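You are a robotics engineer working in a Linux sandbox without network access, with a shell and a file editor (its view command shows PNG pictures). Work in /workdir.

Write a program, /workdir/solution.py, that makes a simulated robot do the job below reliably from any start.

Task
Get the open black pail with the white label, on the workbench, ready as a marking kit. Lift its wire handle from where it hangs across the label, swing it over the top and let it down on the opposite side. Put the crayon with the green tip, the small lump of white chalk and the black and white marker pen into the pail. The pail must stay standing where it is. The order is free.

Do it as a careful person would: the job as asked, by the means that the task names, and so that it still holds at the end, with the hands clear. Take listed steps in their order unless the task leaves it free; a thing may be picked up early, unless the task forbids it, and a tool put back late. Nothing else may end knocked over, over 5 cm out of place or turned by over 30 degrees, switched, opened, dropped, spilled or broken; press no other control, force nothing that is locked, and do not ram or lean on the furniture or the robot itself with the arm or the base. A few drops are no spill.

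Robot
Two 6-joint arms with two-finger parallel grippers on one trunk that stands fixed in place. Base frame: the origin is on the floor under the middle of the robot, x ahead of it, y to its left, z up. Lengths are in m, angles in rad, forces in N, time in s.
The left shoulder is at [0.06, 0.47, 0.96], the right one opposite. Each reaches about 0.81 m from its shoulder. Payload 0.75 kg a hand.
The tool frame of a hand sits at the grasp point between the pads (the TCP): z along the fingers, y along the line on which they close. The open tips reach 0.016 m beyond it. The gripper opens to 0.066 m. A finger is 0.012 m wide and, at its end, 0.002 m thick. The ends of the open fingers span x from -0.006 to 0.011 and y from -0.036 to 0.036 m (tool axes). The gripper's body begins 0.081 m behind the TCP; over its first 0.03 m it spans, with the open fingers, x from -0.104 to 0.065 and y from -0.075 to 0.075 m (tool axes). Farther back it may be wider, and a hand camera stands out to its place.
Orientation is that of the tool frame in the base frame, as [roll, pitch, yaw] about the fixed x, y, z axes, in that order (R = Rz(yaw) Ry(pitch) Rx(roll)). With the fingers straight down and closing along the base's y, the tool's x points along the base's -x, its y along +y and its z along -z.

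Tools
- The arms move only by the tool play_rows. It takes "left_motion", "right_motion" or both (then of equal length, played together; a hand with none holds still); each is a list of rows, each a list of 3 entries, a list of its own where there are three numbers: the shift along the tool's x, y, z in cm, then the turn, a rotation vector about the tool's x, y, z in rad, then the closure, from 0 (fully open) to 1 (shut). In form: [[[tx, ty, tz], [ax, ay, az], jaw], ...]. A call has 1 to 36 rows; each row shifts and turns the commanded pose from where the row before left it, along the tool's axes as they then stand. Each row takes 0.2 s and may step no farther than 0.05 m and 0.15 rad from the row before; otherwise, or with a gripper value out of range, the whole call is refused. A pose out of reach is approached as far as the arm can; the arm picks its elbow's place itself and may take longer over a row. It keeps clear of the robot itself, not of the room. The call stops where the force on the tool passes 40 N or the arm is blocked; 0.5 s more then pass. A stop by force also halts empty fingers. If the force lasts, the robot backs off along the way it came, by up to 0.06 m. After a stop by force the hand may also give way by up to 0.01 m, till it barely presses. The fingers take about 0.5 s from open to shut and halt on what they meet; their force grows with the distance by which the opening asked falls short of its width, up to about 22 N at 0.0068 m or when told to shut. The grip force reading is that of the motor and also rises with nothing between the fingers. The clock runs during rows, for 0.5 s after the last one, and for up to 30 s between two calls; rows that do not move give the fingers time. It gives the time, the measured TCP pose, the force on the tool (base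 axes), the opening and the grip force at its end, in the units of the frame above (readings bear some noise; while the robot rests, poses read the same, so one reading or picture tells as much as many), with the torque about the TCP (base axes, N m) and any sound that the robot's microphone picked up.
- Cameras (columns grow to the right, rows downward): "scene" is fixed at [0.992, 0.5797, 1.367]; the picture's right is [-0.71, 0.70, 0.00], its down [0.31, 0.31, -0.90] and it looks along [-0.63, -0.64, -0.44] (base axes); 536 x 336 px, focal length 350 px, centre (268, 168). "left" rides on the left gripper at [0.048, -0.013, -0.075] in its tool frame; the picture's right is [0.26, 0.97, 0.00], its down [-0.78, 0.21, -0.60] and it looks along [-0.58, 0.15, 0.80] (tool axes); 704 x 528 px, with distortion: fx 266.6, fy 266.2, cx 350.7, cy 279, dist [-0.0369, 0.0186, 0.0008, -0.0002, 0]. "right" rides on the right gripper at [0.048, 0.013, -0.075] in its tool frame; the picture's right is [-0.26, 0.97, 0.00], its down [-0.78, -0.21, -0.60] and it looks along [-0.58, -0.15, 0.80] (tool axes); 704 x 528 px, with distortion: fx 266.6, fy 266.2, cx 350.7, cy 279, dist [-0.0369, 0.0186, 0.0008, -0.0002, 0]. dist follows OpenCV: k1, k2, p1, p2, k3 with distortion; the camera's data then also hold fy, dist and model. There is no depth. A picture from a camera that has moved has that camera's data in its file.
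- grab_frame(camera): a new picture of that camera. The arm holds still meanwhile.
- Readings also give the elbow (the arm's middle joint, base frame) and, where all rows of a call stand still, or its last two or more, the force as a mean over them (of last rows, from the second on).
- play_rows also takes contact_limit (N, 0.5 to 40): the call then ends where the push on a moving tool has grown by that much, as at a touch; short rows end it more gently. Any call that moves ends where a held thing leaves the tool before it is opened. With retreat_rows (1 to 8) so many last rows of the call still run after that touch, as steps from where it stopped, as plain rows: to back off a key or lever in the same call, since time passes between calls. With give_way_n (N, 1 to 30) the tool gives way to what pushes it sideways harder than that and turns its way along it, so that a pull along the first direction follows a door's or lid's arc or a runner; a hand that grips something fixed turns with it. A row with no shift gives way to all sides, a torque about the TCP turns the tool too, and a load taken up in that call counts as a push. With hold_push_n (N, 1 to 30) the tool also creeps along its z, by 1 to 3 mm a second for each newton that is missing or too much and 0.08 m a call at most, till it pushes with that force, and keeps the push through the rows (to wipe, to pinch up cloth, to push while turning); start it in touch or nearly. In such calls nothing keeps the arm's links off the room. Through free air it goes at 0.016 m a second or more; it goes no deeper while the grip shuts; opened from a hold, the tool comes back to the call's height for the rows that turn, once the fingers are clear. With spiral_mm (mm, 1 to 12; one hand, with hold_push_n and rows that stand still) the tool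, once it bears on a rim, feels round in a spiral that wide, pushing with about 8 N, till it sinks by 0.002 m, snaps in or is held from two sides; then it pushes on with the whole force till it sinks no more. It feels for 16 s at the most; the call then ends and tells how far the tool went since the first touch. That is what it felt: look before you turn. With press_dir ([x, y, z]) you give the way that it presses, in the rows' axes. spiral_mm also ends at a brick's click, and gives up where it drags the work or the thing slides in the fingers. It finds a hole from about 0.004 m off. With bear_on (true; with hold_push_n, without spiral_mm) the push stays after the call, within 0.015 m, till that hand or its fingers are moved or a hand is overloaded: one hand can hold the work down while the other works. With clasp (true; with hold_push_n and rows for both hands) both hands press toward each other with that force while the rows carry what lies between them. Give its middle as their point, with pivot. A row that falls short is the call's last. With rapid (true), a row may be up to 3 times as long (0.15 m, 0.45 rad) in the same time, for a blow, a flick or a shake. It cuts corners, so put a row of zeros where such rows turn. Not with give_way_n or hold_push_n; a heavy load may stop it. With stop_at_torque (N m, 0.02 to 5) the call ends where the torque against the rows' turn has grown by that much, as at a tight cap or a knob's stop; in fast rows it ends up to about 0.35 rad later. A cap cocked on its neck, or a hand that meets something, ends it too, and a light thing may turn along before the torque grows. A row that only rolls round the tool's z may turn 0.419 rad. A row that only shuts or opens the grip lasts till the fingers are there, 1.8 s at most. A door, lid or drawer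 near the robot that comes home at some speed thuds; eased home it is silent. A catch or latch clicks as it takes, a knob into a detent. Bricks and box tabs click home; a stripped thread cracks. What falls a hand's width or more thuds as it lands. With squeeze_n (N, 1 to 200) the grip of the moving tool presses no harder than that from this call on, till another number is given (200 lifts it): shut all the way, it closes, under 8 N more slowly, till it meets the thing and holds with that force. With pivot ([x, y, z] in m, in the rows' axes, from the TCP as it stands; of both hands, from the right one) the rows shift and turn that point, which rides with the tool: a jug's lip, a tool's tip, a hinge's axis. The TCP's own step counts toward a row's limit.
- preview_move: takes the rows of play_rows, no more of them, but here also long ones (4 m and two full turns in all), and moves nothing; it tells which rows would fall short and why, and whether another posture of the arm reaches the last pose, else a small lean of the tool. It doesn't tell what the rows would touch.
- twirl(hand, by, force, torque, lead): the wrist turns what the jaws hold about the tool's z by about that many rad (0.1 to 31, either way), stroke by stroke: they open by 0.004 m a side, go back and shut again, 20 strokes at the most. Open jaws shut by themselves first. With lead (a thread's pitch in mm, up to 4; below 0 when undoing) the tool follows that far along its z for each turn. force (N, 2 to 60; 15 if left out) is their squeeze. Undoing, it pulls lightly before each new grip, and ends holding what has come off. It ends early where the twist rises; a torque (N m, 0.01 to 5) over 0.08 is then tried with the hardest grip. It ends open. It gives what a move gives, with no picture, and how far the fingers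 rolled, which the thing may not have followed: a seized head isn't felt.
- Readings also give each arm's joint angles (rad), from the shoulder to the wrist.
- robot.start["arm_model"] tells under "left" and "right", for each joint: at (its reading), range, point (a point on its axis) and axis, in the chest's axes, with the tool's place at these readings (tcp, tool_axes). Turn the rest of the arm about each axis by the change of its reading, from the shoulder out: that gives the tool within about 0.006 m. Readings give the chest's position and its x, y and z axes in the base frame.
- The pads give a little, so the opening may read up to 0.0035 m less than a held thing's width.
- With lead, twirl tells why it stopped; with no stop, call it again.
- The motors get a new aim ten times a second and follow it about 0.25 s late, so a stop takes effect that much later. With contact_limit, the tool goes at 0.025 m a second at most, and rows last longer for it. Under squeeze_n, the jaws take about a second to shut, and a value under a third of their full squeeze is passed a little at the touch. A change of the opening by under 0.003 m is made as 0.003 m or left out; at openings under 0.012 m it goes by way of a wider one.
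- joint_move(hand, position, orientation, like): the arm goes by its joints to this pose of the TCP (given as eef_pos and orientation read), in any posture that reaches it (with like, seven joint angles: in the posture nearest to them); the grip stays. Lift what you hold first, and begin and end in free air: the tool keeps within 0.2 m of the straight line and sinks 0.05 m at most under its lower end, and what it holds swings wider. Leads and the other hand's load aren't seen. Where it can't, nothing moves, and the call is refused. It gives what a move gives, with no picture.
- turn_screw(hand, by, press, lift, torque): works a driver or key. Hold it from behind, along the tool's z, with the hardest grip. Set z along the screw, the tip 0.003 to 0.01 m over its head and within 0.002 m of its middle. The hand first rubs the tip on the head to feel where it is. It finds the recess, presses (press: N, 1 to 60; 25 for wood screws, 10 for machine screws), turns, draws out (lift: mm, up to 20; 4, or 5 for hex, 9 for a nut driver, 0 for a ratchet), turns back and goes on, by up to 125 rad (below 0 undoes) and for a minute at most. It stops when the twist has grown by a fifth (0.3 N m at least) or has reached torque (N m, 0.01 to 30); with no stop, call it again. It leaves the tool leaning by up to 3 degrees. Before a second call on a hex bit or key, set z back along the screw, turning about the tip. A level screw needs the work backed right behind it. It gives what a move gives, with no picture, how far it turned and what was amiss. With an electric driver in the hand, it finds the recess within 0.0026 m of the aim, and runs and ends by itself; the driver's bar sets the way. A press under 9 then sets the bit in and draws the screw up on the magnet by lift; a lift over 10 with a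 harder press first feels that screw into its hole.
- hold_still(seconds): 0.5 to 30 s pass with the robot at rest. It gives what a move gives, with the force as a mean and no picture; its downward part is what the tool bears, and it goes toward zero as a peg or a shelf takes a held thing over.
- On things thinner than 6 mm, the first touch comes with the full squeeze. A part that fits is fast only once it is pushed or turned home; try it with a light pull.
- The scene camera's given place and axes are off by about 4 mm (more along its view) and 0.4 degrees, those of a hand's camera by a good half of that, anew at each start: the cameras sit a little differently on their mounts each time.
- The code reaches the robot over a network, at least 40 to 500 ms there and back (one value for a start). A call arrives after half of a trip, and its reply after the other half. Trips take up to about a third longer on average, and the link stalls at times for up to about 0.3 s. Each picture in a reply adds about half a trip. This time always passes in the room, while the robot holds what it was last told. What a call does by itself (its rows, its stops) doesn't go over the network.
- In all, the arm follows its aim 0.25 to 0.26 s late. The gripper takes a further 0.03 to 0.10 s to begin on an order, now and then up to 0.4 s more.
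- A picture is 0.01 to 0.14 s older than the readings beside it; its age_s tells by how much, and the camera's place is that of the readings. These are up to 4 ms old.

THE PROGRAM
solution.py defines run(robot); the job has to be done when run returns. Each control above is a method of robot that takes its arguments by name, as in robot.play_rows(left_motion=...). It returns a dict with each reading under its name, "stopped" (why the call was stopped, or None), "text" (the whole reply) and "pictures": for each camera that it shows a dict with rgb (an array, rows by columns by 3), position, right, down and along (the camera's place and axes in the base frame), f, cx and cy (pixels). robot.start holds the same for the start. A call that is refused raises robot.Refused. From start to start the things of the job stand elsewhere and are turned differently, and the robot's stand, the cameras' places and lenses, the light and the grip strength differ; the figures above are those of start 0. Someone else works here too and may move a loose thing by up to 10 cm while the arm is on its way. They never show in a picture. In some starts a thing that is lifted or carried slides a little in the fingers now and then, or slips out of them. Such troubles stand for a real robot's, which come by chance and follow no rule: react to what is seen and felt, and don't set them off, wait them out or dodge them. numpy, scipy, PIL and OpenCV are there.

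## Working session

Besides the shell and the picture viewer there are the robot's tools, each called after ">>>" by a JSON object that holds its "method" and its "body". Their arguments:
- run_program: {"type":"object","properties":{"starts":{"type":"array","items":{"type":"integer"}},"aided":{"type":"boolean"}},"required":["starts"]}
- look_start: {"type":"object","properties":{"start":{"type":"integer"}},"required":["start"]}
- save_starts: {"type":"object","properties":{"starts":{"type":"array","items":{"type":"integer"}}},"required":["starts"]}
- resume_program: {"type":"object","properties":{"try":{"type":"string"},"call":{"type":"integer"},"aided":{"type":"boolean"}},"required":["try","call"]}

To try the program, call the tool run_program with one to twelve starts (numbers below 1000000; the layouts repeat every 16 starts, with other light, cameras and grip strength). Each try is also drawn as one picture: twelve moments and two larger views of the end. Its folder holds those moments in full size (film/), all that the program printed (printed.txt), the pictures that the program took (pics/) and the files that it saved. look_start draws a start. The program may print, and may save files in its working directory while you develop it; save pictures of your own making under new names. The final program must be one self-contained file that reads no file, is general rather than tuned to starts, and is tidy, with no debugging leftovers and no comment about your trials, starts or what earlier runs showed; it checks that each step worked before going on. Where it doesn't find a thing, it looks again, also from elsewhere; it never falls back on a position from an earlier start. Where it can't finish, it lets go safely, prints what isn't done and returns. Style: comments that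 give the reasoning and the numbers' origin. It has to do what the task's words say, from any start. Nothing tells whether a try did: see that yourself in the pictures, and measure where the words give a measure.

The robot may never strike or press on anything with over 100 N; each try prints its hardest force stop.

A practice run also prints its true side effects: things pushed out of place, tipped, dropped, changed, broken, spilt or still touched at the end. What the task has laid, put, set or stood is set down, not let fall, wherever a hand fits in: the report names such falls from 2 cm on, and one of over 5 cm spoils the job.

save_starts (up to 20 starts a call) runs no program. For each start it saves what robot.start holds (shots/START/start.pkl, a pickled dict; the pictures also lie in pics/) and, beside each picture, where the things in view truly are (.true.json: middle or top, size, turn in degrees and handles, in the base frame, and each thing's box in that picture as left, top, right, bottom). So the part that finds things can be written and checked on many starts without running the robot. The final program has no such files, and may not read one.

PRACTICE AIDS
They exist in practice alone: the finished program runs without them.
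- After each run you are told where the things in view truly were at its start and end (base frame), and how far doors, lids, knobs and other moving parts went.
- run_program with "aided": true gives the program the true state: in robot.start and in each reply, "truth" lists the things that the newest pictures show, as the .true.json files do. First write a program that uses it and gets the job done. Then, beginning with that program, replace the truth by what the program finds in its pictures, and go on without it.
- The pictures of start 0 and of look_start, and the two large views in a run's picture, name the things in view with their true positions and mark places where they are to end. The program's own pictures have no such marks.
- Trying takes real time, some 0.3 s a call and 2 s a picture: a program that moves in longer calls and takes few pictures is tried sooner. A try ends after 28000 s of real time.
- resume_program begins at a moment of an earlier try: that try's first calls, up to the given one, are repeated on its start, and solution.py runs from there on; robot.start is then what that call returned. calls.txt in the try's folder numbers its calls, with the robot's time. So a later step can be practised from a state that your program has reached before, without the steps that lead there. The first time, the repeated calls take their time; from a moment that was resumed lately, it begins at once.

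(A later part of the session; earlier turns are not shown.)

```bash
cd /workdir; cat src/3_see.py
```

```text
# ---------------------------------------------------------------- pictures

# The map of the bench covers what the two arms can reach of it.
MAP_CORNER, MAP_SIZE, CELL = np.array([0.20, -0.66]), np.array([0.66, 1.32]), 0.002


def bench_grid(height, cell=CELL):
    rows, columns = np.round(MAP_SIZE / cell).astype(int)
    return vector(MAP_CORNER[0] + cell * np.arange(rows)[:, None], MAP_CORNER[1] + cell * np.arange(columns), height)


def sample(image, pixels):
    """The image's values at (column, row) positions; zero outside it."""
    flat = pixels.reshape(-1, 2).astype(np.float32)
    padded = np.pad(flat, ((0, -len(flat) % 1024), (0, 0))).reshape(-1, 1024, 2)    # remap wants a picture
    values = cv2.remap(image, padded, None, cv2.INTER_LINEAR)
    return values.reshape((-1,) + image.shape[2:])[:len(flat)].reshape(pixels.shape[:-1] + image.shape[2:])


def on_map(image, points):
    return sample(image, ((points[..., :2] - MAP_CORNER) / CELL)[..., ::-1])


def blur(image, sigma):
    return cv2.GaussianBlur(image, (0, 0), sigma)


def behind_wall(pail, eye, points, margin):
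    """Whether the pail, grown by `margin`, hides points outside it from the eye."""
    hidden = False
    for height in np.linspace(BENCH, RIM, 10):
        share = (height - points[..., 2]) / (eye[..., 2] - points[..., 2])
        crossing = points[..., :2] + share[..., None] * (eye[..., :2] - points[..., :2])
        inside = length(crossing - (pail.x, pail.y)) < wall_radius(height) + HALF_WALL + margin
        hidden = hidden | inside & (share > -0.05)
    return hidden


class View:
    """A hand camera's picture, with where the camera truly was."""

    def __init__(self, arm, picture):
        self.arm, self.q = arm, arm.q.copy()
        rgb = np.asarray(picture["rgb"], np.float32)
        self.lens = np.array([[picture["f"], 0, picture["cx"]], [0, picture["fy"], picture["cy"]], [0, 0, 1]])
        self.distortion = np.array(picture["dist"], float)
        self.mount, self.jitter = arm.camera_mount(picture), np.zeros(6)
        self.locate()

        # The fingers hide part of the picture.
        self.free = np.ones(rgb.shape[:2], np.float32)
        for side in (1, -1):
            finger = (FINGER + (0, arm.width / 2, 0)) * (1, side, 1)
            ahead = (finger - self.mount[0]) @ self.mount[1]
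            outline = self.lens[:2, :2].diagonal() * ahead[:, :2] / np.maximum(ahead[:, 2:], 0.005) + self.lens[:2, 2]
            root = (side + 1) / 2 * rgb.shape[1], rgb.shape[0]      # each comes out of a lower corner
            cv2.fillConvexPoly(self.free, cv2.convexHull(np.int32([*outline, root])), 0)
        # 12 px cover the camera's mounting error of about 4 mm, seen at the tips.
        self.free = cv2.erode(self.free, np.ones((25, 25)))

        # Ratios of colours, taken against the wood's, do not change with light or cast.
        red, green, blue = np.moveaxis(np.log(blur(rgb, 0.7) + 8), -1, 0)
        self.colours = np.dstack([np.minimum(red, blue), green - red, blue - red])
        ahead = bench_grid(BENCH, 0.01)[10:45, 16:-16]         # the stretch in front of the robot, mostly wood
        colours = self.at(self.colours, ahead)[self.sees(ahead)]
        if len(colours):
            warmer = colours[:, GREY] <= np.median(colours[:, GREY])     # all else there is greyer than wood
            self.colours -= np.median(colours[warmer], 0)

        # Edges as doubled direction angles, so that both flanks of a wire add up. A step
        # of 4 % per pixel counts half, which is above the cameras' grain.
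        dx, dy = (cv2.Sobel(green, cv2.CV_32F, *way, scale=1 / 8) for way in ((1, 0), (0, 1)))
        self.edges = blur(np.dstack([dx * dx - dy * dy, 2 * dx * dy]) / (dx * dx + dy * dy + 0.04 ** 2)[..., None], 1.5)
        self.grain = self.find_grain(green)

    def forget(self):
        """Keep only what calibration needs: the rest takes 9 MB a picture."""
        self.free = self.colours = self.edges = None

    def camera(self, errors):
        p, R, _ = self.arm.frames(self.q, errors)
        slip = errors[..., 12:] + self.jitter
        return p + apply(R, self.mount[0] + slip[..., :3]), R @ spin(slip[..., 3:]) @ self.mount[1]

    def locate(self):
        self.eye, self.axes = self.camera(self.arm.errors)

    def project(self, points):
        ahead = (points - self.eye) @ self.axes
        flat = ahead[..., :2] / np.maximum(ahead[..., 2:], 1e-3)
        square = np.minimum((flat ** 2).sum(-1, keepdims=True), 4)      # beyond the picture's corners
        # The tangential terms of the distortion are under half a pixel.
        flat = flat * (1 + self.distortion[0] * square + self.distortion[1] * square ** 2)
        return flat * self.lens[:2, :2].diagonal() + self.lens[:2, 2]

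    def on_bench(self, pixels):
        flat = cv2.undistortPoints(pixels[:, None], self.lens, self.distortion * (1, 1, 0, 0, 0))[:, 0]
        rays = np.c_[flat, np.ones(len(flat))] @ self.axes.T
        return self.eye + rays * (BENCH - self.eye[2]) / rays[:, 2:]

    def at(self, image, points):
        return sample(image, self.project(points))

    def sees(self, points):
        return self.at(self.free, points) > 0.99

    def find_grain(self, brightness):
        """SIFT marks of the wood, found in the picture as if taken from straight above."""
        cell = 0.0015       # about one pixel, seen from 0.4 m
        pixels = self.project(bench_grid(BENCH, cell))
        wood = self.free * (self.colours[..., GREY] < 0.25) * (self.colours[..., PALE] > -1)
        wood = cv2.morphologyEx((sample(wood, pixels) > 0.5).astype(np.uint8), cv2.MORPH_CLOSE, np.ones((5, 5)))
        flat = sample(brightness, pixels)
        detail = np.clip(128 + 500 * (blur(flat, 0.7) - blur(flat, 5.3)), 0, 255).astype(np.uint8)
        marks, looks = cv2.SIFT_create(contrastThreshold=0.02).detectAndCompute(detail, cv2.erode(wood, np.ones((7, 7))))
        if not marks:
            return np.zeros((0, 2)), None
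        strongest = np.argsort([-mark.response for mark in marks])[:1500]
        places = MAP_CORNER + cell * np.array([mark.pt[::-1] for mark in marks])[strongest]
        return self.project(vector(*places.T, BENCH)), looks[strongest]

    def match(self, other):
        """Pixels of the same marks in both pictures, or None."""
        (mine, my_looks), (theirs, their_looks) = self.grain, other.grain
        if min(len(mine), len(theirs)) < 14:
            return None
        here, there = self.on_bench(mine)[:, :2], other.on_bench(theirs)[:, :2]
        # Two cameras, each 6 degrees off at 0.45 m, disagree by 0.09 m at most.
        near = (cdist(here, there) < 0.09).astype(np.uint8)
        pairs = np.array([(two[0].queryIdx, two[0].trainIdx)
                          for two in cv2.BFMatcher().knnMatch(my_looks, their_looks, 2, near)
                          if len(two) == 2 and two[0].distance < 0.8 * two[1].distance])
        if len(pairs) < 14:
            return None
        # Only marks on the bench's plane agree on one homography; 14 never do by chance.
        _, agree = cv2.findHomography(here[pairs[:, 0]], there[pairs[:, 1]], cv2.RANSAC, 0.0012)
        if agree is None or agree.sum() < 14:
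            return None
        pairs = RANDOM.permutation(pairs[agree.ravel() > 0])[:80]
        return mine[pairs[:, 0]], theirs[pairs[:, 1]]


# ---------------------------------------------------------------- calibration

# How large an arm's errors are expected to be: six joint zeros (the task names 2 to 6
# degrees at the hand), shift and tilt of its foot (measured), and shift and turn of its
# camera (the task: a good half of 4 mm and 0.4 degrees).
ERROR_SPREAD = np.r_[[0.05] * 6, 0.004, 0.004, 0.001, [0.005] * 3, [0.0023] * 3, [0.004] * 3]
JITTER_SPREAD = np.r_[[0.0005] * 3, [0.002] * 3]        # what is left over in a single picture


class Calibration:
    """Finds the errors of both arms that make all pictures of the bench agree."""

    def __init__(self, arms):
        self.arms, self.views, self.links = arms, [], []

    def add(self, view):
        # The first ten pictures cover the whole bench; the latest are taken nearby.
        for index, other in enumerate(self.views):
            match = view.match(other) if index < 10 or index >= len(self.views) - 4 else None
            if match:
                self.links.append((len(self.views), index, *match))
        self.views.append(view)

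    def support(self, arm):
        """How many of this arm's pictures are tied to others."""
        return len({index for link in self.links for index in link[:2] if self.views[index].arm is arm})

    def twists(self, index, size):
        """How a camera moves with each unknown, as velocity at the origin and turn."""
        view, step = self.views[index], 1e-6
        eyes, axes = view.camera(view.arm.errors + step * np.eye(18))
        turns = Rotation.from_matrix(axes @ view.axes.T).as_rotvec() / step
        each = np.c_[(eyes - view.eye) / step + np.cross(view.eye, turns), turns]
        twists, first = np.zeros((size, 6)), 18 * self.arms.index(view.arm)
        twists[first:first + 18], twists[36 + 6 * index:42 + 6 * index] = each, each[12:]
        return twists

    def adjust(self):
        """Gauss-Newton on the gaps between where two pictures put the same mark."""
        unknowns = [arm.errors for arm in self.arms] + [view.jitter for view in self.views]
        spread = np.r_[np.tile(ERROR_SPREAD, 2), np.tile(JITTER_SPREAD, len(self.views))]
        for outlier in (20, 20, 6, 2, 2, 2):        # in units of a mark's own uncertainty
            twists = [self.twists(index, len(spread)) for index in range(len(self.views))]
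            normal, slope = np.diag(spread ** -2), np.concatenate(unknowns) / spread ** 2
            for first, second, *pixels in self.links:
                pair = self.views[first], self.views[second]
                marks = [view.on_bench(seen) for view, seen in zip(pair, pixels)]
                # Derivatives are taken at the common middle; otherwise shrinking the scene would pay.
                middle, rates, variance = (marks[0] + marks[1]) / 2, [], 0.0007 ** 2
                for view, sign in zip(pair, (1, -1)):
                    ray = middle - view.eye
                    slide = np.eye(3)[:2] - (ray[:, :2] / ray[:, 2:])[..., None] * UP
                    rates.append(sign * np.dstack([slide, np.cross(middle[:, None], slide)]))
                    variance = variance + (length(ray) ** 2 / ray[:, 2] / view.lens[0, 0]) ** 2
                scatter = 0.4 * np.sqrt(variance)       # marks were measured to repeat to 0.4 px
                gap = (marks[0] - marks[1])[:, :2]
                weight = 1 / np.hypot(scatter, length(gap) / outlier)
                rates = (np.dstack(rates) * weight[:, None, None]).reshape(-1, 12)
                both = np.hstack([twists[first], twists[second]])
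                normal += both @ (rates.T @ rates) @ both.T
                slope += both @ (rates.T @ (gap * weight[:, None]).ravel())
            steps = np.split(np.linalg.solve(normal, slope), np.cumsum([len(u) for u in unknowns])[:-1])
            for unknown, step in zip(unknowns, steps):
                unknown -= step
            for view in self.views:
                view.locate()


# ---------------------------------------------------------------- finding the pail

def edge_support(views, curve, pail=None):
    """How well edges run along a curve (its points in the last but one axis), and how much of it is seen."""
    total, count = 0, 0
    for view in views:
        pixels = view.project(curve)
        middle, step = (pixels[..., 1:, :] + pixels[..., :-1, :]) / 2, np.diff(pixels, axis=-2)
        across = 2 * np.arctan2(step[..., 0], -step[..., 1])
        seen = sample(view.free, middle) > 0.99
        if pail:
            # The wall hides the wire, and right beside it the rim's edges would pass for wire.
            seen &= ~behind_wall(pail, view.eye, curve[..., 1:, :], 0.003)
        edges = sample(view.edges, middle)
        total = total + (seen * (edges[..., 0] * np.cos(across) + edges[..., 1] * np.sin(across))).sum(-1)
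        count = count + seen.sum(-1)
    # A little of the curve in view proves little: it takes half of it to count half.
    return total / (count + curve.shape[-2] / 2)


def find_front_edge(views):
    """The x of the bench's front edge, which runs across in front of the robot."""
    x = MAP_CORNER[0] + np.arange(0, 0.25, CELL)
    return x[np.argmax(edge_support(views, vector(x[:, None], np.linspace(-0.5, 0.5, 50), BENCH)))]


def dark_discs(views):
    """The 150 cells of a 0.01 m grid round which the rim's level looks darkest."""
    grid = bench_grid(RIM, 0.01).reshape(-1, 1, 3)
    disc = grid + np.vstack([ring((0, 0), 0.07, 0, 16), ring((0, 0), 0.035, 0, 6)])
    dark, seen = 0, 0
    for view in views:
        visible, colours = view.sees(disc), view.at(view.colours, disc)
        # PALE less GREY is about the red of a warm colour: here under 55 % of the wood's.
        dark = dark + (visible & (colours[..., PALE] - colours[..., GREY] < -0.6)).sum(-1)
        seen = seen + visible.sum(-1)
    return grid[np.argsort(-dark / (seen + 10))[:150], 0, :2]


def find_rim(views, cells):
    """The middle of the pail's rim within these cells of 0.01 m, and its edge support."""
    circle = ring((0, 0), RIM_RADIUS, RIM, 60)

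    def cost(centres, _=None):
        return -edge_support(views, vector(*centres.T, 0)[:, None] + circle)

    # The edge is some 3 mm wide, so it is looked for at nine places in each cell.
    tries = (cells[:, None] + np.mgrid[-1:2, -1:2].reshape(2, -1).T * 0.01 / 3).reshape(-1, 2)
    centre = tries[np.argmin(cost(tries))]
    centre, misfit = search(cost, centre - 0.005, centre + 0.005, 50, [centre])
    return centre, -misfit


def find_handle(views, centre, elevation, yaws):
    """The best fit of the wire at this elevation, and its edge support."""
    along = np.linspace(-HANDLE_PIECES / 2, HANDLE_PIECES / 2, 4 * HANDLE_PIECES + 1)
    body = Pail(*centre, 0, elevation)

    def cost(tries, _=None):
        return -edge_support(views, handle_point(Pail(*tries.T[..., None], elevation), along), body)

    tries = vector(*centre, yaws)
    best = tries[np.argmin(cost(tries))]
    slack = np.array([0.002, 0.002, 0.06])      # the rim is found to about 2 mm
    best, misfit = search(cost, best - slack, best + slack, 100, [best])
    return Pail(*best, elevation), -misfit


# ---------------------------------------------------------------- finding the things

def top_view(views, pail, front_edge):
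    """The bench's colours from straight above, blended from the views; and where they are known."""
    grid = bench_grid(BENCH + 0.012)        # about the level of the things' outlines
    total, weights = 0, 0
    for view in views:
        seen = view.sees(grid) & ~behind_wall(pail, view.eye, grid, 0.003) & (grid[..., 0] > front_edge)
        # Near views count more, and each fades out over 8 cells so that it leaves no seam.
        fade = np.minimum(cv2.distanceTransform(seen.astype(np.uint8), cv2.DIST_L2, 3) / 8, 1)
        weight = fade * length(grid - view.eye) ** -4
        total, weights = total + weight[..., None] * view.at(view.colours, grid), weights + weight
    return (total / np.maximum(weights, 1e-9)[..., None]).astype(np.float32), np.float32(weights > 0)


def side_contrasts(thing, colours, known, places):
    """For each side of each part: how it stands out (up to 1), and whether it is in view."""
    contrasts, in_view = [], []
    centres, axes = vector(places[:, 0], places[:, 1], 0), turn("Z", places[:, 2])
    spots, depths = np.linspace(-0.7, 0.7, 5)[:, None], np.array([0.003, 0.006])
    for part in thing.parts:
        half = np.array([part.end - part.start, part.width, 0]) / 2
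        for outward in np.array([[1, 0, 0], [-1, 0, 0], [0, 1, 0], [0, -1, 0]]):
            edge = ((part.start + part.end) / 2, 0, 0) + half * (outward + spots * np.cross(UP, outward))
            probes = edge + np.multiply.outer(np.r_[-depths, depths], outward)[:, None]
            points = (centres[:, None] + probes.reshape(-1, 3) @ inverse(axes)).reshape(len(places), 2, -1, 3)
            inner, outer = np.moveaxis(on_map(colours[..., part.channel], points), 1, 0)
            seen = (on_map(known, points) > 0.99).all(1)
            contrast = np.tanh((inner - outer) / part.contrast)
            contrasts.append((contrast * seen).sum(1) / np.maximum(seen.sum(1), 1))
            in_view.append(seen.mean(1) >= 0.3)
    return np.array(contrasts), np.array(in_view)


def find_thing(thing, colours, known):
    """Candidate places with their scores, the best first."""
    def cost(places, _=None):
        contrasts, in_view = side_contrasts(thing, colours, known, places)
        # The weakest side tells a thing from the end of something longer; the mean centres it.
        return -(np.where(in_view, contrasts, 0.4).min(0) + (contrasts * in_view).mean(0)) / 2

    part = thing.parts[0]
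    channel = colours[..., part.channel]
    blobs = known * (blur(channel, 3) - blur(channel, 12))
    peaks = np.argwhere((blobs == cv2.dilate(blobs, np.ones((15, 15)))) & (blobs > 0.05))
    peaks = peaks[np.argsort(-blobs[tuple(peaks.T)])[:40]]
    # A peak lies somewhere along the thing's first part, and the thing may point any way.
    along, yaw = np.meshgrid(np.arange(part.start + 0.008, part.end - 0.004, 0.005), np.radians(np.arange(0, 360, 7.5)))
    offsets = (vector(0, 0, yaw) - along[..., None] * heading(yaw)).reshape(-1, 3)
    rough = []
    for peak in peaks:
        tries = np.r_[MAP_CORNER + CELL * peak, 0] + offsets
        costs = cost(tries)
        rough.append((costs.min(), *tries[costs.argmin()]))
    found, slack = [], np.array([0.008, 0.008, 0.2])
    for _, *start in sorted(rough)[:4]:
        place, misfit = search(cost, start - slack, start + slack, 100, [start])
        found.append((-misfit, Place(*place)))
    return sorted(found, reverse=True)


def find_clutter(colours, places):
    """A map of what is greyer than wood, specks and the things themselves left out."""
    # Steel measured 0.4 to 0.6 greyer than wood, stains and shadows under 0.15.
    grey = np.uint8(colours[..., GREY] > 0.22) & (1 - footprints(places, 0.008))
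    return cv2.morphologyEx(grey, cv2.MORPH_OPEN, np.ones((5, 5)))


def score_in_pail(thing, view, pail):
    """How well a thing's first part shows on the pail's floor, whose grey hides the others.

    A stretch of a larger pale thing could pass for a smaller one, but not the other way round.
    """
    grid = bench_grid(FLOOR + 0.012)
    known = view.sees(grid) & (length(grid[..., :2] - pail[:2]) < RIM_RADIUS)
    if not known.any():
        return 0
    colours = view.at(view.colours, grid)
    # On the dark floor the crayon's tip is pale too, and would make it as long as the pen's barrel.
    colours[..., PALE] -= 2 * np.maximum(colours[..., GREEN] - np.median(colours[known, GREEN]), 0)
    found = find_thing(thing._replace(parts=thing.parts[:1]), colours, np.float32(known))
    return found[0][0] if found else 0
```

```bash
cd /workdir; cat src/4_plan.py
```

```text
# ---------------------------------------------------------------- planning

CLUTTER_TOP = 0.870     # the tallest measured thing within reach is a bolted bracket
PLATE_EDGE, PLATE_TOP = 0.20, 0.84      # the plate under the arms, measured, and 0.01 m for the robot's own caution
WANTED_GAP = 0.014      # calibration and tracking each leave some 3 mm, at worst twice that
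COST_LIMIT = 30         # plans dearer than this are not carried out; see path_cost
HOVER = 0.09            # from this far back the camera sees a whole thing between the fingers
PINCH_OPENING = 0.026   # leaves 11 mm on each side of the wire
FORK_OPENING = 0.010    # leaves 3 mm, in which it can slide and turn


def box_points(low, high):
    """Points about 0.013 m apart on a box's front face and round its back edge."""
    x, y = (np.linspace(a, b, round((b - a) / 0.013) + 1) for a, b in zip(low[:2], high[:2]))
    face = vector(x[:, None], y, high[2])
    back = np.vstack([face[0], face[-1], face[1:-1, 0], face[1:-1, -1]])[::2] * (1, 1, 0) + low[2] * UP
    return np.vstack([face.reshape(-1, 3), back])


# The hand's measured outline in the tool frame: finger rail, motor block and camera.
BODY = np.vstack([box_points((-0.030, -0.077, -0.095), (0.035, 0.077, -0.069)),
                  box_points((-0.108, -0.023, -0.130), (-0.040, 0.023, -0.088)),
                  box_points((0.045, -0.035, -0.090), (0.068, 0.035, -0.064))])
HAND = np.vstack([FINGER, FINGER * (1, -1, 1), BODY])
HAND_SPREAD = np.r_[np.repeat([0.5, -0.5], len(FINGER)), np.zeros(len(BODY))]   # shift per m of opening
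LINK_RADIUS = 0.04      # wrist and forearm, measured

Load = namedtuple("Load", "points radius")      # balls held in the hand, in the tool frame
NO_LOAD = Load(np.zeros((0, 3)), 0.0)
Plan = namedtuple("Plan", "cost arm choice")    # choice: the values that the search settled on
Moves = namedtuple("Moves", "p R opening dislike load", defaults=[NO_LOAD])


def excess(value, scale):
    """A cost that begins at zero and reaches 1 at `scale`."""
    return (np.maximum(value, 0) / scale) ** 2


def footprints(places, margin):
    """A map with ones where these things lie."""
    covered = np.zeros(bench_grid(0).shape[:2], np.uint8)
    for thing, place in places.items():
        ends = np.round((axis_points(thing, place)[[0, -1], :2] - MAP_CORNER) / CELL).astype(int)[:, ::-1]
        cv2.line(covered, *ends.tolist(), 1, round((thing.width + 2 * margin) / CELL))
    return covered


def closeness(occupied):
    """A map of one less the distance to anything occupied, so that off the map is free."""
    distance = CELL * cv2.distanceTransform(np.uint8(occupied == 0), cv2.DIST_L2, 5)
    return np.float32(np.maximum(1 - distance, 0))


class World:
    """What the arms have to keep clear of."""

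    def __init__(self, pail=None, clutter=None, places=None, hollow=False, handle=True):
        """With `hollow` the hand may reach into the pail and through its handle."""
        self.pail, self.hollow, self.handle = pail, hollow, handle
        self.layers = [] if pail is None else [(closeness(clutter), CLUTTER_TOP),
                                               (closeness(footprints(places, 0)), BENCH + 0.02)]

    def gap(self, points):
        height = points[..., 2]
        if self.pail is None:
            return height - RIM             # the pail may stand anywhere
        # The fingertips have to go down to the bench, and brushing it does no harm.
        gap = height - BENCH + WANTED_GAP - 0.002
        gap = np.minimum(gap, np.hypot(np.maximum(points[..., 0] - PLATE_EDGE, 0), np.maximum(height - PLATE_TOP, 0)))
        for near, top in self.layers:
            gap = np.minimum(gap, np.hypot(1 - on_map(near, points), np.maximum(height - top, 0)))
        local = points - (self.pail.x, self.pail.y, HINGE)
        outside, above = np.hypot(local[..., 0], local[..., 1]) - wall_radius(height), height - RIM
        outside = (np.abs(outside) if self.hollow else outside) - HALF_WALL
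        gap = np.minimum(gap, np.hypot(np.maximum(outside, 0), np.maximum(above, 0))
                         + np.minimum(np.maximum(outside, above), 0))
        if self.handle:
            out, along, off = np.moveaxis(local @ handle_axes(self.pail.yaw, self.pail.handle), -1, 0)
            beyond = (np.hypot(out / HANDLE_REACH, along / HANDLE_HALF_SPAN) - 1) * HANDLE_HALF_SPAN
            beyond = np.maximum(np.abs(beyond) if self.hollow else np.maximum(beyond, 0), -out)
            gap = np.minimum(gap, np.hypot(beyond, off) - 0.002)
        return gap

    def arm_gap(self, arm, q, opening, load=NO_LOAD):
        """The least gap of hand, load, wrist and forearm in each posture."""
        p, R, elbow = arm.frames(q, arm.errors)
        wrist = p - arm.hand * R[..., 2]
        hand = HAND + vector(0, np.asarray(opening)[..., None] * HAND_SPREAD, 0)
        links = np.stack([wrist + back * R[..., 2] for back in (0.07, 0.035)]
                         + [wrist + share * (elbow - wrist) for share in np.linspace(0, 0.75, 6)], -2)
        gap = np.minimum(self.gap(p[..., None, :] + hand @ inverse(R)).min(-1), self.gap(links).min(-1) - LINK_RADIUS)
        if load.points.size:
            gap = np.minimum(gap, self.gap(p[..., None, :] + load.points @ inverse(R)).min(-1) - load.radius)
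        return gap


def posture_cost(arm, q):
    cost = (excess(np.maximum(arm.limits[0] - q, q - arm.limits[1]) + 0.12, 0.015).sum(-1)
            + excess(0.9 - q[..., ELBOW], 0.12)             # see Arm.follow
            + excess(0.55 - q[..., ELBOW], 0.02)
            + excess(0.4 - q[..., WRIST], 0.04)             # a straight wrist makes the rolls race
            + excess(np.abs(q[..., FOREARM]) - 1.3, 0.2))
    # A joint that leaps between two steps has run off the end of its range.
    return cost.max(-1) + excess(np.abs(np.diff(q, axis=-2)).max((-1, -2)) - 0.5, 0.05)


def path_cost(world, arm, moves, bound):
    """About 1 for each mild drawback; a gap of 4 mm costs 10, and touching passes COST_LIMIT."""
    q = arm.solve(moves.p, moves.R)
    cost = moves.dislike + posture_cost(arm, q)
    worth = cost < bound
    if worth.any():
        opening = np.broadcast_to(moves.opening, q.shape[:2])[worth]
        points = moves.load.points
        load = Load(points[worth] if points.ndim > 2 else points, moves.load.radius)
        gap = world.arm_gap(arm, q[worth], opening, load)
        pinch = excess(WANTED_GAP - gap, 0.004) + excess(0.004 - gap, 0.0009)
        cost[worth] += (3 * pinch.max(-1) + pinch.mean(-1)) / 4 * 1.3
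    return cost


def plan(world, arm, shape, low, high, starts=()):
    """The best of the moves that shape(choices) describes."""
    def cost(tries, bound):
        if np.isinf(bound):
            # Of the first tries only the tenth with the best postures is checked for gaps.
            rough = path_cost(world, arm, shape(tries), -np.inf)
            bound = np.quantile(rough, 0.1)
            return np.where(rough < bound, path_cost(world, arm, shape(tries), bound), np.inf)
        return path_cost(world, arm, shape(tries), bound)

    choice, least = search(cost, low, high, 2500, starts)
    return Plan(least, arm, choice)


def carry_out(found, shape):
    """A plan's joint angles and moves."""
    moves = shape(found.choice[None])
    return found.arm.solve(moves.p, moves.R)[0], moves


# Swivel against the thing's axis, lean, side tilt, place along the thing, and the room beside each finger.
GRASP_RANGE = (-np.pi, -0.95, -0.5, -1, 0.007), (np.pi, 0.95, 0.5, 1, 0.018)


def grasp_moves(thing, place, choices, steps=5):
    """From a hover straight along the fingers to a thing on the bench.

    Tilted sideways, the open hand has one finger too high when the other is at the
    bench. So it narrows round the thing before it takes its last step down.
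    """
    swivel, lean, side, offset, room = choices.T
    endwise = (thing.length < OPEN - 0.014) & (np.abs(np.cos(swivel)) < 0.6)
    skew = (swivel - endwise * np.pi / 2 + np.pi / 2) % np.pi - np.pi / 2
    # Of a long thing only the 0.046 m beside the fingers add to its width.
    across = thing.width * np.abs(np.cos(swivel)) + min(thing.length, 0.046) * np.abs(np.sin(swivel))
    wide = np.minimum(across + 2 * room, OPEN)
    narrow = np.minimum(np.where(endwise, thing.length, thing.width) + 0.006, wide)
    # Askew, one pad meets the thing nearer its end than the other.
    offset = offset * np.maximum(thing.length / 2 - 0.02 - 0.02 * np.abs(np.sin(skew)), 0)
    R = downward(place.yaw + swivel, lean, side)
    spot = vector(place.x, place.y, BENCH + thing.height / 2) + offset[:, None] * heading(place.yaw)
    # How far the fingertips' lowest edge passes the thing's middle, when it stops 2 mm over the bench.
    first, last = (thing.height / 2 - 0.002 - (opening / 2 + 0.002) * np.abs(np.sin(side)) for opening in (wide, narrow))
    reach = (np.c_[first[:, None].repeat(steps, 1), last] - 0.008 * np.abs(np.sin(lean))[:, None]) / -R[:, 2, 2:]
    back = np.r_[np.linspace(HOVER, 0, steps), 0] + TIP - reach
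    p = (spot - 0.002 * R[..., 0])[:, None] - back[..., None] * R[:, None, :, 2]
    # The closing pads turn the thing into line with them.
    lying = axis_points(thing, Place(0, 0, 0))[:, :1] - offset[:, None, None]
    held = (spot[:, None] + lying * heading(place.yaw + skew)[:, None] - p[:, -1:]) @ R
    # Unless they pass its middle they squeeze a round thing out downward.
    dislike = ((lean / 0.6) ** 2 + (side / 0.2) ** 2 + (skew / 0.2) ** 2 + (offset / 0.025) ** 2
               + endwise * (4 + (skew / 0.1) ** 2) + excess(0.018 - (wide - across) / 2, 0.006)
               + excess(0.004 - last, 0.0012) + excess(-0.003 - first, 0.002))
    # The thing itself may lie close to something, so it only has to stay out of it.
    return Moves(p, R[:, None], np.c_[wide[:, None].repeat(steps, 1), narrow], dislike,
                 Load(held[:, None], thing.width / 2 - 0.01))


# Yaw, lean, side tilt; the thing's place against the rim's middle; slant of the way in.
DROP_RANGE = (-np.pi, -1.1, -1.1, -0.06, -0.06, -0.1, 0), (np.pi, 1.1, 1.1, 0.06, 0.06, 0.02, 1)


def drop_moves(pail, load, opening, taken, choices, steps=6):
    """From above the rim as far into the pail as the hand, which is wider than it, can go."""
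    R = downward(*choices[:, :3].T)
    p = (pail.x, pail.y, RIM) + choices[:, 3:6] - R @ load.points.mean(0)
    held = p[:, None] + load.points @ inverse(R)
    way = unit(UP - choices[:, 6:] * (UP + R[..., 2]))
    lowest = np.minimum(held[..., 2].min(1) - load.radius, p[:, 2] - TIP)
    back = np.linspace(1, 0, steps)[:, None] * ((RIM + 0.03 - lowest) / way[:, 2])[:, None, None]
    # The thing may have slid in the fingers: keep all of it 0.025 m inside the wall.
    spread = length(held[..., :2] - (pail.x, pail.y)).max(1) + load.radius
    dislike = ((choices[:, 5] + 0.1) / 0.015 + excess(spread - RIM_RADIUS + 0.025, 0.005)
               + angle_between(R, taken) / 3)
    return Moves(p[:, None] + back * way[:, None], R[:, None], opening, dislike, load)


# Two slants of the line of sight; the picture's turn about it; the target's angle below the
# picture's middle; the distance. A thing shows above the fingertips, and at 0.7 rad its height
# blurs its outline by as much as its width. The pail's floor fits between the open fingers.
CLOSE_UP_RANGE = (-0.7, -0.7, -np.pi, -0.6, 0.18), (0.7, 0.7, np.pi, -0.35, 0.32)
PEEK_RANGE = (-0.15, -0.15, -np.pi, -0.55, 0.31), (0.15, 0.15, np.pi, 0.05, 0.36)


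def sight_moves(target, mount, like, pail, choices):
    """A pose, oriented about as `like`, whose camera looks down on the target past the pail, if any."""
    sight = turn("XY", choices[:, 0], choices[:, 1])
    R = sight @ turn("ZX", choices[:, 2], np.pi + choices[:, 3]) @ mount[1].T
    eye = target + choices[:, 4:] * sight[..., 2]
    dislike = ((choices[:, :2] / 0.3) ** 2).sum(1) + angle_between(R, like) + choices[:, 4] / 0.1
    if pail:
        dislike += 10 * behind_wall(pail, eye, target, 0.015)
    return Moves((eye - R @ mount[0])[:, None].repeat(2, 1), R[:, None], OPEN, dislike)


# The swing's stages: up to the wire, lifting, over the top, lowering, away. Near the top a
# pinch a few mm off the handle's circle would lift or drag the light pail, so between these
# elevations the wire only rests in the fingers' fork and slides along them as it needs to.
LOOSE = np.radians([25, 105])

# The piece of wire to take; then the hand's roll about it and lean along it between the stages.
# At no roll the fingers point at the hinge; a fork rolled by over 0.95 rad would lose the wire.
SWING_RANGE = (-3.99, 0.2, -0.8, -0.95, -1.9, *[-0.8] * 4), (3.99, 1.9, 0.8, 0.8, 0.8, *[0.8] * 4)


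def swing_moves(pail, flip, choices, steps=(3, 3, 5, 3, 2)):
    """Round the hinge with the wire; `steps` counts the poses of each stage, after the very first.

    The pads close square to the middle of one straight piece. Askew they would
    turn the light pail until the wire lay flat on them.
    """
    stage = np.interp(np.arange(sum(steps) + 1), np.cumsum([0, *steps]), range(6))
    blend = np.array([np.interp(stage, range(1, 5), knot) for knot in np.eye(4)])
    piece, rolls, leans = np.floor(choices[:, :1]) + 0.5, choices[:, 1:5], choices[:, 5:9]
    # A lower finger aims 5 mm high, so that it meets the wire first, which is free to go up.
    elevation = vector(HANGING + 0.045 * np.cos(rolls[:, 0]), *LOOSE, SWUNG) @ blend
    angle = piece * np.pi / HANDLE_PIECES
    bend = np.arctan2(HANDLE_REACH * np.sin(angle), HANDLE_HALF_SPAN * np.cos(angle))
    pointing_in = np.array([[0, 0, -1], [-1, 0, 0], [0, 1, 0]])
    R = (handle_axes(pail.yaw, elevation) @ turn("ZY", bend, -rolls @ blend) @ pointing_in
         @ turn("YZ", leans @ blend, flip * np.pi))
    # How far up the fingers the wire lies. It is taken in the middle of the pads, which
    # measured 0.016 m, and then goes behind them, where even shut fingers leave it some play.
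    depth = np.interp(stage, [0, 1, 2, 2.25, 4, 5], [-0.055, 0.009, 0.009, 0.02, 0.02, -0.035])
    p = (handle_point(pail._replace(handle=elevation), piece)
         + (depth - TIP)[:, None] * R[..., 2] - 0.002 * R[..., 0])
    # Pieces far from the middle have a short lever, and a lean that changes in a pinch twists the wire.
    dislike = ((piece[:, 0] / 1.5) ** 2 + ((leans / 0.4) ** 2).mean(1) + ((np.diff(leans)[:, ::2] / 0.3) ** 2).sum(1)
               + ((rolls / (1.5, 0.6, 0.6, 1.5)) ** 2).sum(1))
    return Moves(p, R, np.where((stage > 1) & (stage < 4), FORK_OPENING, PINCH_OPENING), dislike)


def route(world, arm, goal, load=NO_LOAD, front_edge=-np.inf):
    """Joint angles that lead to `goal`, by way of two corners if the straight way is not clear.

    With `front_edge` the hand stays over the bench, well behind that edge.
    """
    start = arm.q

    def corners(choices):
        shifts = np.pad(choices.reshape(-1, 2, 3), ((0, 0), (1, 1), (0, 3)))
        return np.array([start, start, goal, goal]) + shifts

    shares = np.r_[np.linspace(0, 1, 7)[:-1], np.linspace(1, 2, 17)[:-1], np.linspace(2, 3, 7)]
    blend = np.array([np.interp(shares, range(4), knot) for knot in np.eye(4)]).T
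    end_gaps = world.arm_gap(arm, np.array([start, goal]), arm.width, load)

    def cost(choices, bound):
        q = blend @ corners(choices)
        p = arm.pose(q)[0]
        travel = np.cumsum(length(np.diff(p, axis=1, prepend=p[:, :1])), 1)
        costs = 10 * travel[:, -1] + excess(min(0.9, start[ELBOW], goal[ELBOW]) - q[..., ELBOW].min(1), 0.05)
        worth = costs < bound
        if worth.any():
            costs += excess(np.minimum(p[:, [0, -1], 0].min(1), front_edge + 0.1) - p[..., 0].min(1), 0.02)
            # At speed the hand strays by 0.02 m; the gap may shrink only toward the route's ends.
            wanted = np.minimum(np.minimum(end_gaps[0] + travel / 4, end_gaps[1] + (travel[:, -1:] - travel) / 4), 0.035)
            costs[worth] += excess(wanted[worth] - world.arm_gap(arm, q[worth], arm.width, load), 0.004).max(1)
        return costs

    choice = np.zeros(6)
    if cost(choice[None], np.inf)[0] > cost(choice[None], -np.inf)[0] + 0.5:
        lifts = [np.array([0, -lift, 0, 0, -lift, 0]) for lift in (0.2, 0.4, 0.6)]
        choice, least = search(cost, np.tile([-0.4, -0.8, -0.3], 2), np.tile([0.4, 0.1, 0.5], 2), 60, lifts)
        if least > COST_LIMIT:
            raise Setback(f"there is no clear way for the {arm.side} arm")
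    path, points = [], corners(choice[None])[0]
        # Rows of at most 0.03 m and 0.12 rad: 0.15 m a second shakes nothing loose.
        travel = length(np.diff(arm.pose(np.linspace(a, b, 9))[0], axis=0)).sum()
        count = int(np.ceil(max(travel / 0.03, np.abs(b - a).max() / 0.12)))
        path += list(np.linspace(a, b, count + 1)[1:])
    return np.array(path + [goal])
```

```bash
cd /workdir; cat src/5_job.py; cat dev/exp_drop.py; cat dev/tail.py
```

```text
# ---------------------------------------------------------------- the job

PARKED = np.array([0, -0.3, 1.6, 0, 1.6, 0])    # high above the arm's own side, out of the other's way

# TCP place and downward() angles in degrees for the left hand; the right mirrors them.
# Together they show all of the bench within reach past a pail anywhere in its middle, and
# their wrists differ enough to tell the joints' errors apart.
SURVEY = ((0.32, 0.33, 1.09, -105, -15, 5), (0.27, 0.05, 1.13, -20, 15, 0), (0.46, 0.34, 1.09, 5, 30, 20),
          (0.44, 0.31, 1.20, 95, -45, -10), (0.38, 0.35, 1.17, 15, 5, 30))
# Each later survey looks from elsewhere, with the joints this far off. It only ever lifts the hand.
ELSEWHERE = (-0.1, -0.1, 0, 0, -0.1, -0.3), (0.1, 0, 0, 0, 0.1, 0.3)

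# Least scores, each midway between what the real thing and anything else measured.
RIM_SEEN, WIRE_SEEN = 0.3, 0.25

THING_SQUEEZE = 12      # N; ample for things of some 20 g, and far from crushing chalk
WIRE_SQUEEZE = 4        # N; lifts the handle, yet lets the wire turn between the pads
TRIES = 5               # for each thing, for the handle, and for finding what is missing


class Job:
    def __init__(self, robot):
        self.robot = robot
        self.arms = [Arm(robot, "left"), Arm(robot, "right")]
        self.calibration = Calibration(self.arms)
        self.pail, self.front_edge, self.clutter, self.places = None, None, None, {}
        self.views = []             # those of the latest survey
        self.stowed = set()
        self.tries = Counter()

    def world(self, without=None, **options):
        places = {thing: place for thing, place in self.places.items() if thing is not without}
        return World(self.pail, self.clutter, places, **options)

    # ---- moving and looking

    def park(self, arm):
        if np.abs(arm.q - PARKED).max() > 0.1:
            arm.follow(route(self.world(), arm, PARKED))

    def go(self, arm, q):
        for other in self.arms:
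            if other is not arm:
                self.park(other)
        arm.follow(route(self.world(), arm, q))

    def carry(self, arm, q, load):
        arm.follow(route(self.world(), arm, q, load, self.front_edge))

    def look(self, arm):
        view = View(arm, self.robot.grab_frame(camera=arm.side)["pictures"][arm.side])
        self.calibration.add(view)
        return view

    def survey(self):
        """Photograph the bench, and find the pail, its handle, the things and the clutter."""
        for view in self.calibration.views:
            view.forget()
        views = []
        for arm, left in zip(self.arms, (1, -1)):
            arm.grip(0)             # shut fingers hide the least
            for x, y, z, *angles in SURVEY:
                q = arm.solve(np.array([x, left * y, z]), downward(*np.radians(angles) * (left, 1, left)))
                self.go(arm, q + RANDOM.uniform(*ELSEWHERE) if self.views else q)
                views.append(self.look(arm))
        self.views = views
        self.calibration.adjust()
        if min(self.calibration.support(arm) for arm in self.arms) < 3:
            raise Setback("too few pictures match to calibrate the arms")
        pail, self.front_edge = self.find_pail(views), find_front_edge(views)
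        colours, known = top_view(views, pail, self.front_edge)
        self.places = {}
        for thing in THINGS:
            # Beyond an arm's length from the pail are only other tools, such as a brush with a pale ferrule.
            score, place = max(((score - max(length(np.subtract(place, pail[:3])[:2]) - 0.45, 0), place)
                                for score, place in find_thing(thing, colours, known)), default=(0, None))
            # What was seen in the pail is only believed to lie outside it if it shows plainly.
            if score > (0.75 if thing in self.stowed else thing.on_bench):
                self.places[thing] = place
        self.pail, self.clutter = pail, find_clutter(colours, self.places)
        self.stowed -= set(self.places)

    def find_pail(self, views):
        centre, support = find_rim(views, dark_discs(views))
        if support < RIM_SEEN:
            raise Setback("the pail is not to be seen")
        # The handle falls by its weight, so it lies at one of its two stops.
        if self.pail is None:
            fits = [find_handle(views, centre, HANGING, np.radians(np.arange(0, 360, 2)))]
        else:
            yaws = self.pail.yaw + np.radians(np.arange(-30, 31, 2))
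            fits = [find_handle(views, centre, elevation, yaws) for elevation in (HANGING, SWUNG)]
        pail, support = max(fits, key=lambda fit: fit[1])
        if support < WIRE_SEEN:
            raise Setback("the handle is not to be seen")
        return pail

    def look_down(self, arm, target, like, choices, past=None):
        shape = partial(sight_moves, target, arm.mount, like, past)
        sight = plan(self.world(), arm, shape, *choices)
        if sight.cost > COST_LIMIT:
            raise Setback(f"the {arm.side} hand finds no place to look from")
        arm.grip(OPEN)
        self.go(arm, carry_out(sight, shape)[0][0])
        view = self.look(arm)
        self.calibration.adjust()
        return view

    def check_in_pail(self, arm, things, like):
        view = self.look_down(arm, vector(self.pail.x, self.pail.y, FLOOR), like, PEEK_RANGE)
        self.stowed |= {thing for thing in things if score_in_pail(thing, view, self.pail) > thing.in_pail}
        for thing in things:
            if thing not in self.stowed:
                raise Setback(f"the {thing.name} does not show in the pail")

    # ---- the things

    def approach(self, thing):
        """Look at a thing from close by, to see that it still lies there. Returns the plan for taking it."""
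        for _ in range(3):
            place, world = self.places[thing], self.world(without=thing)
            shape = partial(grasp_moves, thing, place)
            grasp = min((plan(world, arm, shape, *GRASP_RANGE) for arm in self.arms), key=lambda found: found.cost)
            if grasp.cost > COST_LIMIT:
                raise Setback(f"no hand can get at the {thing.name}")
            view = self.look_down(grasp.arm, vector(place.x, place.y, BENCH), shape(grasp.choice[None]).R[0, 0],
                                  CLOSE_UP_RANGE, self.pail)
            found = find_thing(thing, *top_view([view], self.pail, self.front_edge))
            # Where the thing is expected, less of it in view will do.
            found = [seen for score, seen in found
                     if score > thing.on_bench - 0.05 * (length(np.subtract(seen, place)[:2]) < 0.015)]
            if not found:
                raise Setback(f"the {thing.name} is no longer where it was")
            swivel = (found[0].yaw - place.yaw + np.pi / 2) % np.pi - np.pi / 2
            self.places[thing] = found[0]._replace(yaw=place.yaw + swivel)
            if length(np.subtract(found[0], place)[:2]) < 0.015 and abs(swivel) < 0.25:
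                # Close enough to go on from here, with the same grasp touched up.
                low, high = np.array(GRASP_RANGE)
                slack = np.array([0.1, 0.1, 0.1, 0.3, 0.004])
                low[0], high[0] = -np.inf, np.inf
                grasp = plan(world, grasp.arm, partial(grasp_moves, thing, self.places[thing]),
                             np.maximum(grasp.choice - slack, low), np.minimum(grasp.choice + slack, high))
                if grasp.cost < COST_LIMIT:
                    return grasp
        raise Setback(f"the {thing.name} does not stay where it is seen")

    def stow(self, thing):
        grasp = self.approach(thing)
        arm = grasp.arm
        way_down, moves = carry_out(grasp, partial(grasp_moves, thing, self.places[thing], steps=8))
        opening, load = moves.opening[0, 0], Load(moves.load.points[0, 0], thing.width / 2)
        # Nothing is taken up that cannot be delivered.
        shape = partial(drop_moves, self.pail, load, opening, moves.R[0, 0])
        drop = plan(self.world(hollow=True), arm, shape, *DROP_RANGE)
        if drop.cost > COST_LIMIT:
            raise Setback(f"the {arm.side} hand cannot get over the pail")
        way_in, _ = carry_out(drop, partial(shape, steps=8))

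        arm.grip(opening)
        self.go(arm, way_down[0])
        arm.follow(way_down[:-1])
        if length(arm.pose(arm.q)[0] - moves.p[0, -2]) > 0.010:
            raise Setback(f"the fingers met something over the {thing.name}")
        arm.grip(moves.opening[0, -1], squeeze_n=THING_SQUEEZE)
        arm.settle(way_down[-1])
        arm.grip(0)
        self.check_held(arm, thing)
        del self.places[thing]
        try:
            arm.retrace(way_down)
            self.check_held(arm, thing)
            self.carry(arm, way_in[0], load)
            self.check_held(arm, thing)
            self.check_rim(arm)
            self.release(arm, way_in, opening)
        except Setback:
            if self.holds(arm, thing):      # lay it back rather than let it fall
                self.carry(arm, way_down[0], load)
                arm.follow(way_down)
            raise
        self.check_in_pail(arm, [thing], arm.pose(arm.q)[1])

    def holds(self, arm, thing):
        return arm.jaw == 1 and 0.6 * thing.height < arm.width < min(thing.length + 0.005, OPEN - 0.005)

    def check_held(self, arm, thing):
        if not self.holds(arm, thing):
            raise Setback(f"the {thing.name} is not between the fingers")

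    def check_rim(self, arm):
        view = self.look(arm)
        self.calibration.adjust()
        centre, support = find_rim([view], self.pail[:2] + np.mgrid[-11:12, -11:12].reshape(2, -1).T * 0.01)
        # The hand hides half of the rim, and one picture places it to 4 mm.
        if support < RIM_SEEN / 2 or length(centre - self.pail[:2]) > 0.008:
            raise Setback("the pail is no longer where it was")

    def release(self, arm, way_in, opening):
        try:
            arm.follow(way_in)
            arm.grip(opening)
        finally:
            arm.retrace(way_in)

    # ---- the handle

    def swing(self):
        world = self.world(handle=False)
        options = [(plan(world, arm, partial(swing_moves, self.pail, flip), *SWING_RANGE), flip)
                   for arm in self.arms for flip in (0, 1)]
        options = sorted((option for option in options if option[0].cost < COST_LIMIT), key=lambda option: option[0].cost)
        if not options:
            raise Setback("no hand can swing the handle")
        swing, flip = options[(self.tries["handle"] - 1) % len(options)]    # each try takes the next best
        arm = swing.arm
        arm.grip(PINCH_OPENING)
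        self.go(arm, carry_out(swing, partial(swing_moves, self.pail, flip))[0][0])
        view = self.look(arm)
        self.calibration.adjust()
        self.pail = self.find_pail(self.views + [view])
        if find_handle([view], self.pail[:2], HANGING, [self.pail.yaw])[1] < WIRE_SEEN / 2:     # the hand hides half
            raise Setback("the handle is no longer where it was")

        steps = 6, 10, 16, 8, 5     # each of 0.01 m, or 5 degrees of the handle
        path, _ = carry_out(swing, partial(swing_moves, self.pail, flip, steps=steps))
        way_in, lifting, over, lowering, way_out = np.split(path, np.cumsum(steps[:-1]) + 1)
        arm.follow(way_in)
        arm.grip(0, squeeze_n=WIRE_SQUEEZE)
        # The wire measured 3.5 mm; at the pads' ends it reads less.
        if not 0.0005 < arm.width < 0.008:
            raise Setback("the wire is not between the fingers")
        arm.follow(lifting)
        arm.grip(FORK_OPENING)
        arm.follow(over)
        arm.grip(0, squeeze_n=WIRE_SQUEEZE)
        arm.follow(lowering[:-1])
        # The fingers part in the last step, so that the handle sinks onto its stop unforced.
        arm.follow(lowering[-1:], np.array([PINCH_OPENING]))
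        arm.follow(way_out)

    # ---- all together

    def let_go(self, arm):
        """Open the fingers where they are, draw them back the way they point, and park."""
        if np.abs(arm.q - PARKED).max() > 0.1:
            arm.grip(min(arm.width + 0.02, OPEN))
            p, R = arm.pose(arm.q)
            way_out = arm.solve(p - np.linspace(0.01, 0.06, 6)[:, None] * R[:, 2], R)
            if posture_cost(arm, way_out) < COST_LIMIT:
                arm.follow(way_out)
            self.park(arm)
        arm.jump(PARKED)

    def attempt(self, step, *arguments):
        """Run a step; after a setback bring the hands clear. Tells whether it worked."""
        try:
            step(*arguments)
            return True
        except (Setback, self.robot.Refused) as setback:
            print(f"Setback: {setback}.")
        for arm in self.arms * 2:       # a second go, in case the first is stopped as well
            with suppress(Setback, self.robot.Refused):
                self.let_go(arm)
        return False

    def may_try(self, what):
        self.tries[what] += 1
        return self.tries[what] <= TRIES

    def work(self):
        """Do what the latest survey calls for. Tells whether there was anything to do."""
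        waiting = sorted((thing for thing in self.places if self.tries[thing] < TRIES), key=self.tries.__getitem__)
        for thing in waiting:
            if self.may_try(thing) and not self.attempt(self.stow, thing):
                break                   # the bench may have changed
        if waiting:
            return True
        missing = [thing for thing in THINGS if thing not in self.stowed and thing not in self.places]
        if missing and self.may_try("searching"):
            # It may have slipped into the pail. Each look is taken with another hand or turn of it.
            arm = self.arms[self.tries["searching"] % 2]
            if not self.attempt(self.check_in_pail, arm, missing, downward(RANDOM.uniform(-np.pi, np.pi))):
                return True
        if self.pail.handle != SWUNG and self.may_try("handle"):
            self.attempt(self.swing)
            return True
        return False

    def run(self):
        for arm in self.arms:
            self.attempt(arm.jump, PARKED)
        # Every round begins by looking, so the last one only confirms that all is done.
        while self.work() if self.attempt(self.survey) else self.may_try("survey"):
            pass
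        for arm in self.arms:
            self.attempt(self.park, arm)
        for thing in THINGS:
            if thing not in self.stowed:
                print(f"Not done: the {thing.name} is not seen to be in the pail.")
        if self.pail is None or self.pail.handle != SWUNG:
            print("Not done: the handle is not seen to be on the far side.")


def run(robot):
    Job(robot).run()

# practice only: let each thing fall once somewhere on its way to the pail
_carry, _dropped, _G = Job.carry, set(), np.random.default_rng()
def _slipping(self, arm, q, load):
    key = (round(load.radius, 4), round(float(length(load.points[0] - load.points[-1])), 3))
    if key in _dropped: return _carry(self, arm, q, load)
    _dropped.add(key); path = route(self.world(), arm, q, load, self.front_edge)
    out = np.flatnonzero(length(arm.pose(path)[0][:, :2] - self.pail[:2]) > .095)
    k = max(1, int(_G.choice(out[len(out) // 2:])) if len(out) else 1)
    arm.follow(path[:k + 1]); say('PRINT forced fall at', arm.pose(arm.q)[0], 'from pail %.3f' % length(arm.pose(arm.q)[0][:2] - self.pail[:2])); arm.grip(.05); arm.grip(0)
    raise Setback('forced fall')
Job.carry = _slipping
_survey = Job.survey
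def _s(self):
    _survey(self); say('PRINT places', {t.name[:5]: (round(p.x, 2), round(p.y, 2), 'gap %.0f' % (1e3 * (length(axis_points(t, p)[:, :2] - self.pail[:2]).min() - t.width / 2 - FOOT_RADIUS))) for t, p in self.places.items()})
Job.survey = _s


# ======================= development log (not part of the final program)
import pickle, time, traceback
np.set_printoptions(suppress=True, linewidth=200, precision=3)
_OUT = open('out.txt', 'w'); _LOG = []; _T = {}; _J = []; _CLK = [0]; _LAST = ['']
def say(*a): print('%5.0f' % _CLK[0], *a, file=_OUT, flush=True)
def _mm(v): return (np.asarray(v) * 1e3).round(1)
def _wrap(name, after, cls=None):
    f = getattr(cls, name) if cls else globals()[name]
    def g(*a, **k):
        r = f(*a, **k)
        try: after(r, *a, **k)
        except Exception as e: say('LOGERR', name, e)
        return r
    if cls: setattr(cls, name, g)
    else: globals()[name] = g
def _true(key):
    return next((t for n, t in _T.items() if key in n), None)
class _Robot:
    def __init__(s, r): s.r, s.start, s.Refused, s.n = r, r.start, r.Refused, 0
    def __getattr__(s, name):
        def f(**k):
            r = getattr(s.r, name)(**k); s.n += 1; _CLK[0] = r.get('clock', _CLK[0])
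            for t in r.get('truth') or []: _T[t['name']] = t
            if name == 'grab_frame':
                arm = _J[0].arms[k['camera'] == 'right']
                pic = dict(r['pictures'][k['camera']]); pic['rgb'] = np.asarray(pic['rgb'], np.uint8)
                _LOG.append(dict(side=arm.side, q=arm.q.copy(), width=arm.width, pic=pic, truth=dict(_T), caller=[f.name for f in traceback.extract_stack()[-6:-1]], call=s.n))
            _LAST[:] = [r.get('text', '')]
            if r.get('stopped'): say('STOP call', s.n, r['stopped'][:90])
            if 'heard' in r.get('text', ''): say('heard', r['text'].split('heard')[1][:30].replace('\n', ' '))
            return r
        return f
def _a_rim(r, views, cells):
    t = _true('primer pail'); say('rim n=%d' % len(views), '%.2f' % r[1], 'vs truth', t and _mm(r[0] - t['centre'][:2]), 'vs last', _J[0].pail and _mm(r[0] - _J[0].pail[:2]))
def _a_handle(r, views, centre, el, yaws):
    t = _true('wire handle'); say('wire n=%d el=%.0f %.2f' % (len(views), np.degrees(el), r[1]), _mm(np.subtract(r[0][:2], centre)), t and 'dyaw %.1f now %s' % (np.degrees((r[0].yaw - np.arctan2(t['axis'][0], -t['axis'][1]) + np.pi) % (2 * np.pi) - np.pi), t['now']))
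def _a_thing(r, thing, *a):
    if len(thing.parts) == 1: return say('inpail', thing.name[:6], r and '%.2f' % r[0][0])
    t = _true(thing.name); say('thing', thing.name[:6], [(round(float(s), 2), *([_mm(np.array(p[:2]) - t['centre'][:2]).round().tolist()] if t else [])) for s, p in r[:3]], t and r and 'dyaw %.0f' % ((np.degrees(r[0][1].yaw) - t['yaw'] + 90) % 180 - 90))
def _a_plan(r, world, arm, shape, *a, **k):
    if r.cost < 60: say('plan', shape.func.__name__[:5], arm.side[0], '%.1f' % r.cost, r.choice.round(2))
def _a_follow(r, arm, path, *a):
    who = traceback.extract_stack()[-3].name
    if length(arm.pose(arm.q)[0] - arm.pose(path[-1])[0]) > .02: say('FARMISS', who, arm.q, path[-1], repr(_LAST[0][:700]))
    if who not in ('go', 'park', 'carry'):
        (p, R), (g, G) = arm.pose(arm.q), arm.pose(path[-1])
        say('  follow', who, 'call', arm.robot.n, 'miss', _mm(p - g), '%.1fdeg' % np.degrees(Rotation.from_matrix(R.T @ G).magnitude()), 'w %.4f' % arm.width)
def _a_grip(r, arm, o, **k):
    if o == 0 and traceback.extract_stack()[-3].name in ('stow', 'swing'): say('  grip %.4f' % arm.width)
def _a_survey(r, job): say('survey edge %.3f' % job.front_edge, [job.calibration.support(a) for a in job.arms], *[np.degrees(a.errors[:6]).round(1) for a in job.arms], *[_mm(a.errors[12:15]) for a in job.arms], 'call', job.robot.n)
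_wrap('find_rim', _a_rim); _wrap('find_handle', _a_handle); _wrap('find_thing', _a_thing); _wrap('plan', _a_plan)
_wrap('follow', _a_follow, Arm); _wrap('grip', _a_grip, Arm); _wrap('survey', _a_survey, Job)
_print = print
def print(*a, **k):
    if 'file' in k or 'Setback' not in str(a[0]): _print(*a, **k)
    if 'file' not in k: say('PRINT', *a)
def run(robot):
    t0 = time.time()
    for t in robot.start.get('truth') or []: _T[t['name']] = t
    _J.append(Job(_Robot(robot)))
    try: _J[0].run()
    except BaseException: say(traceback.format_exc()); _print('CRASH')
    finally:
        import resource; say('real %.0f s peak %.0f MB' % (time.time() - t0, resource.getrusage(0).ru_maxrss / 1024))
        pickle.dump(dict(start={k: v for k, v in robot.start.items() if k != 'pictures'}, looks=_LOG), open('log.pkl', 'wb'))
```

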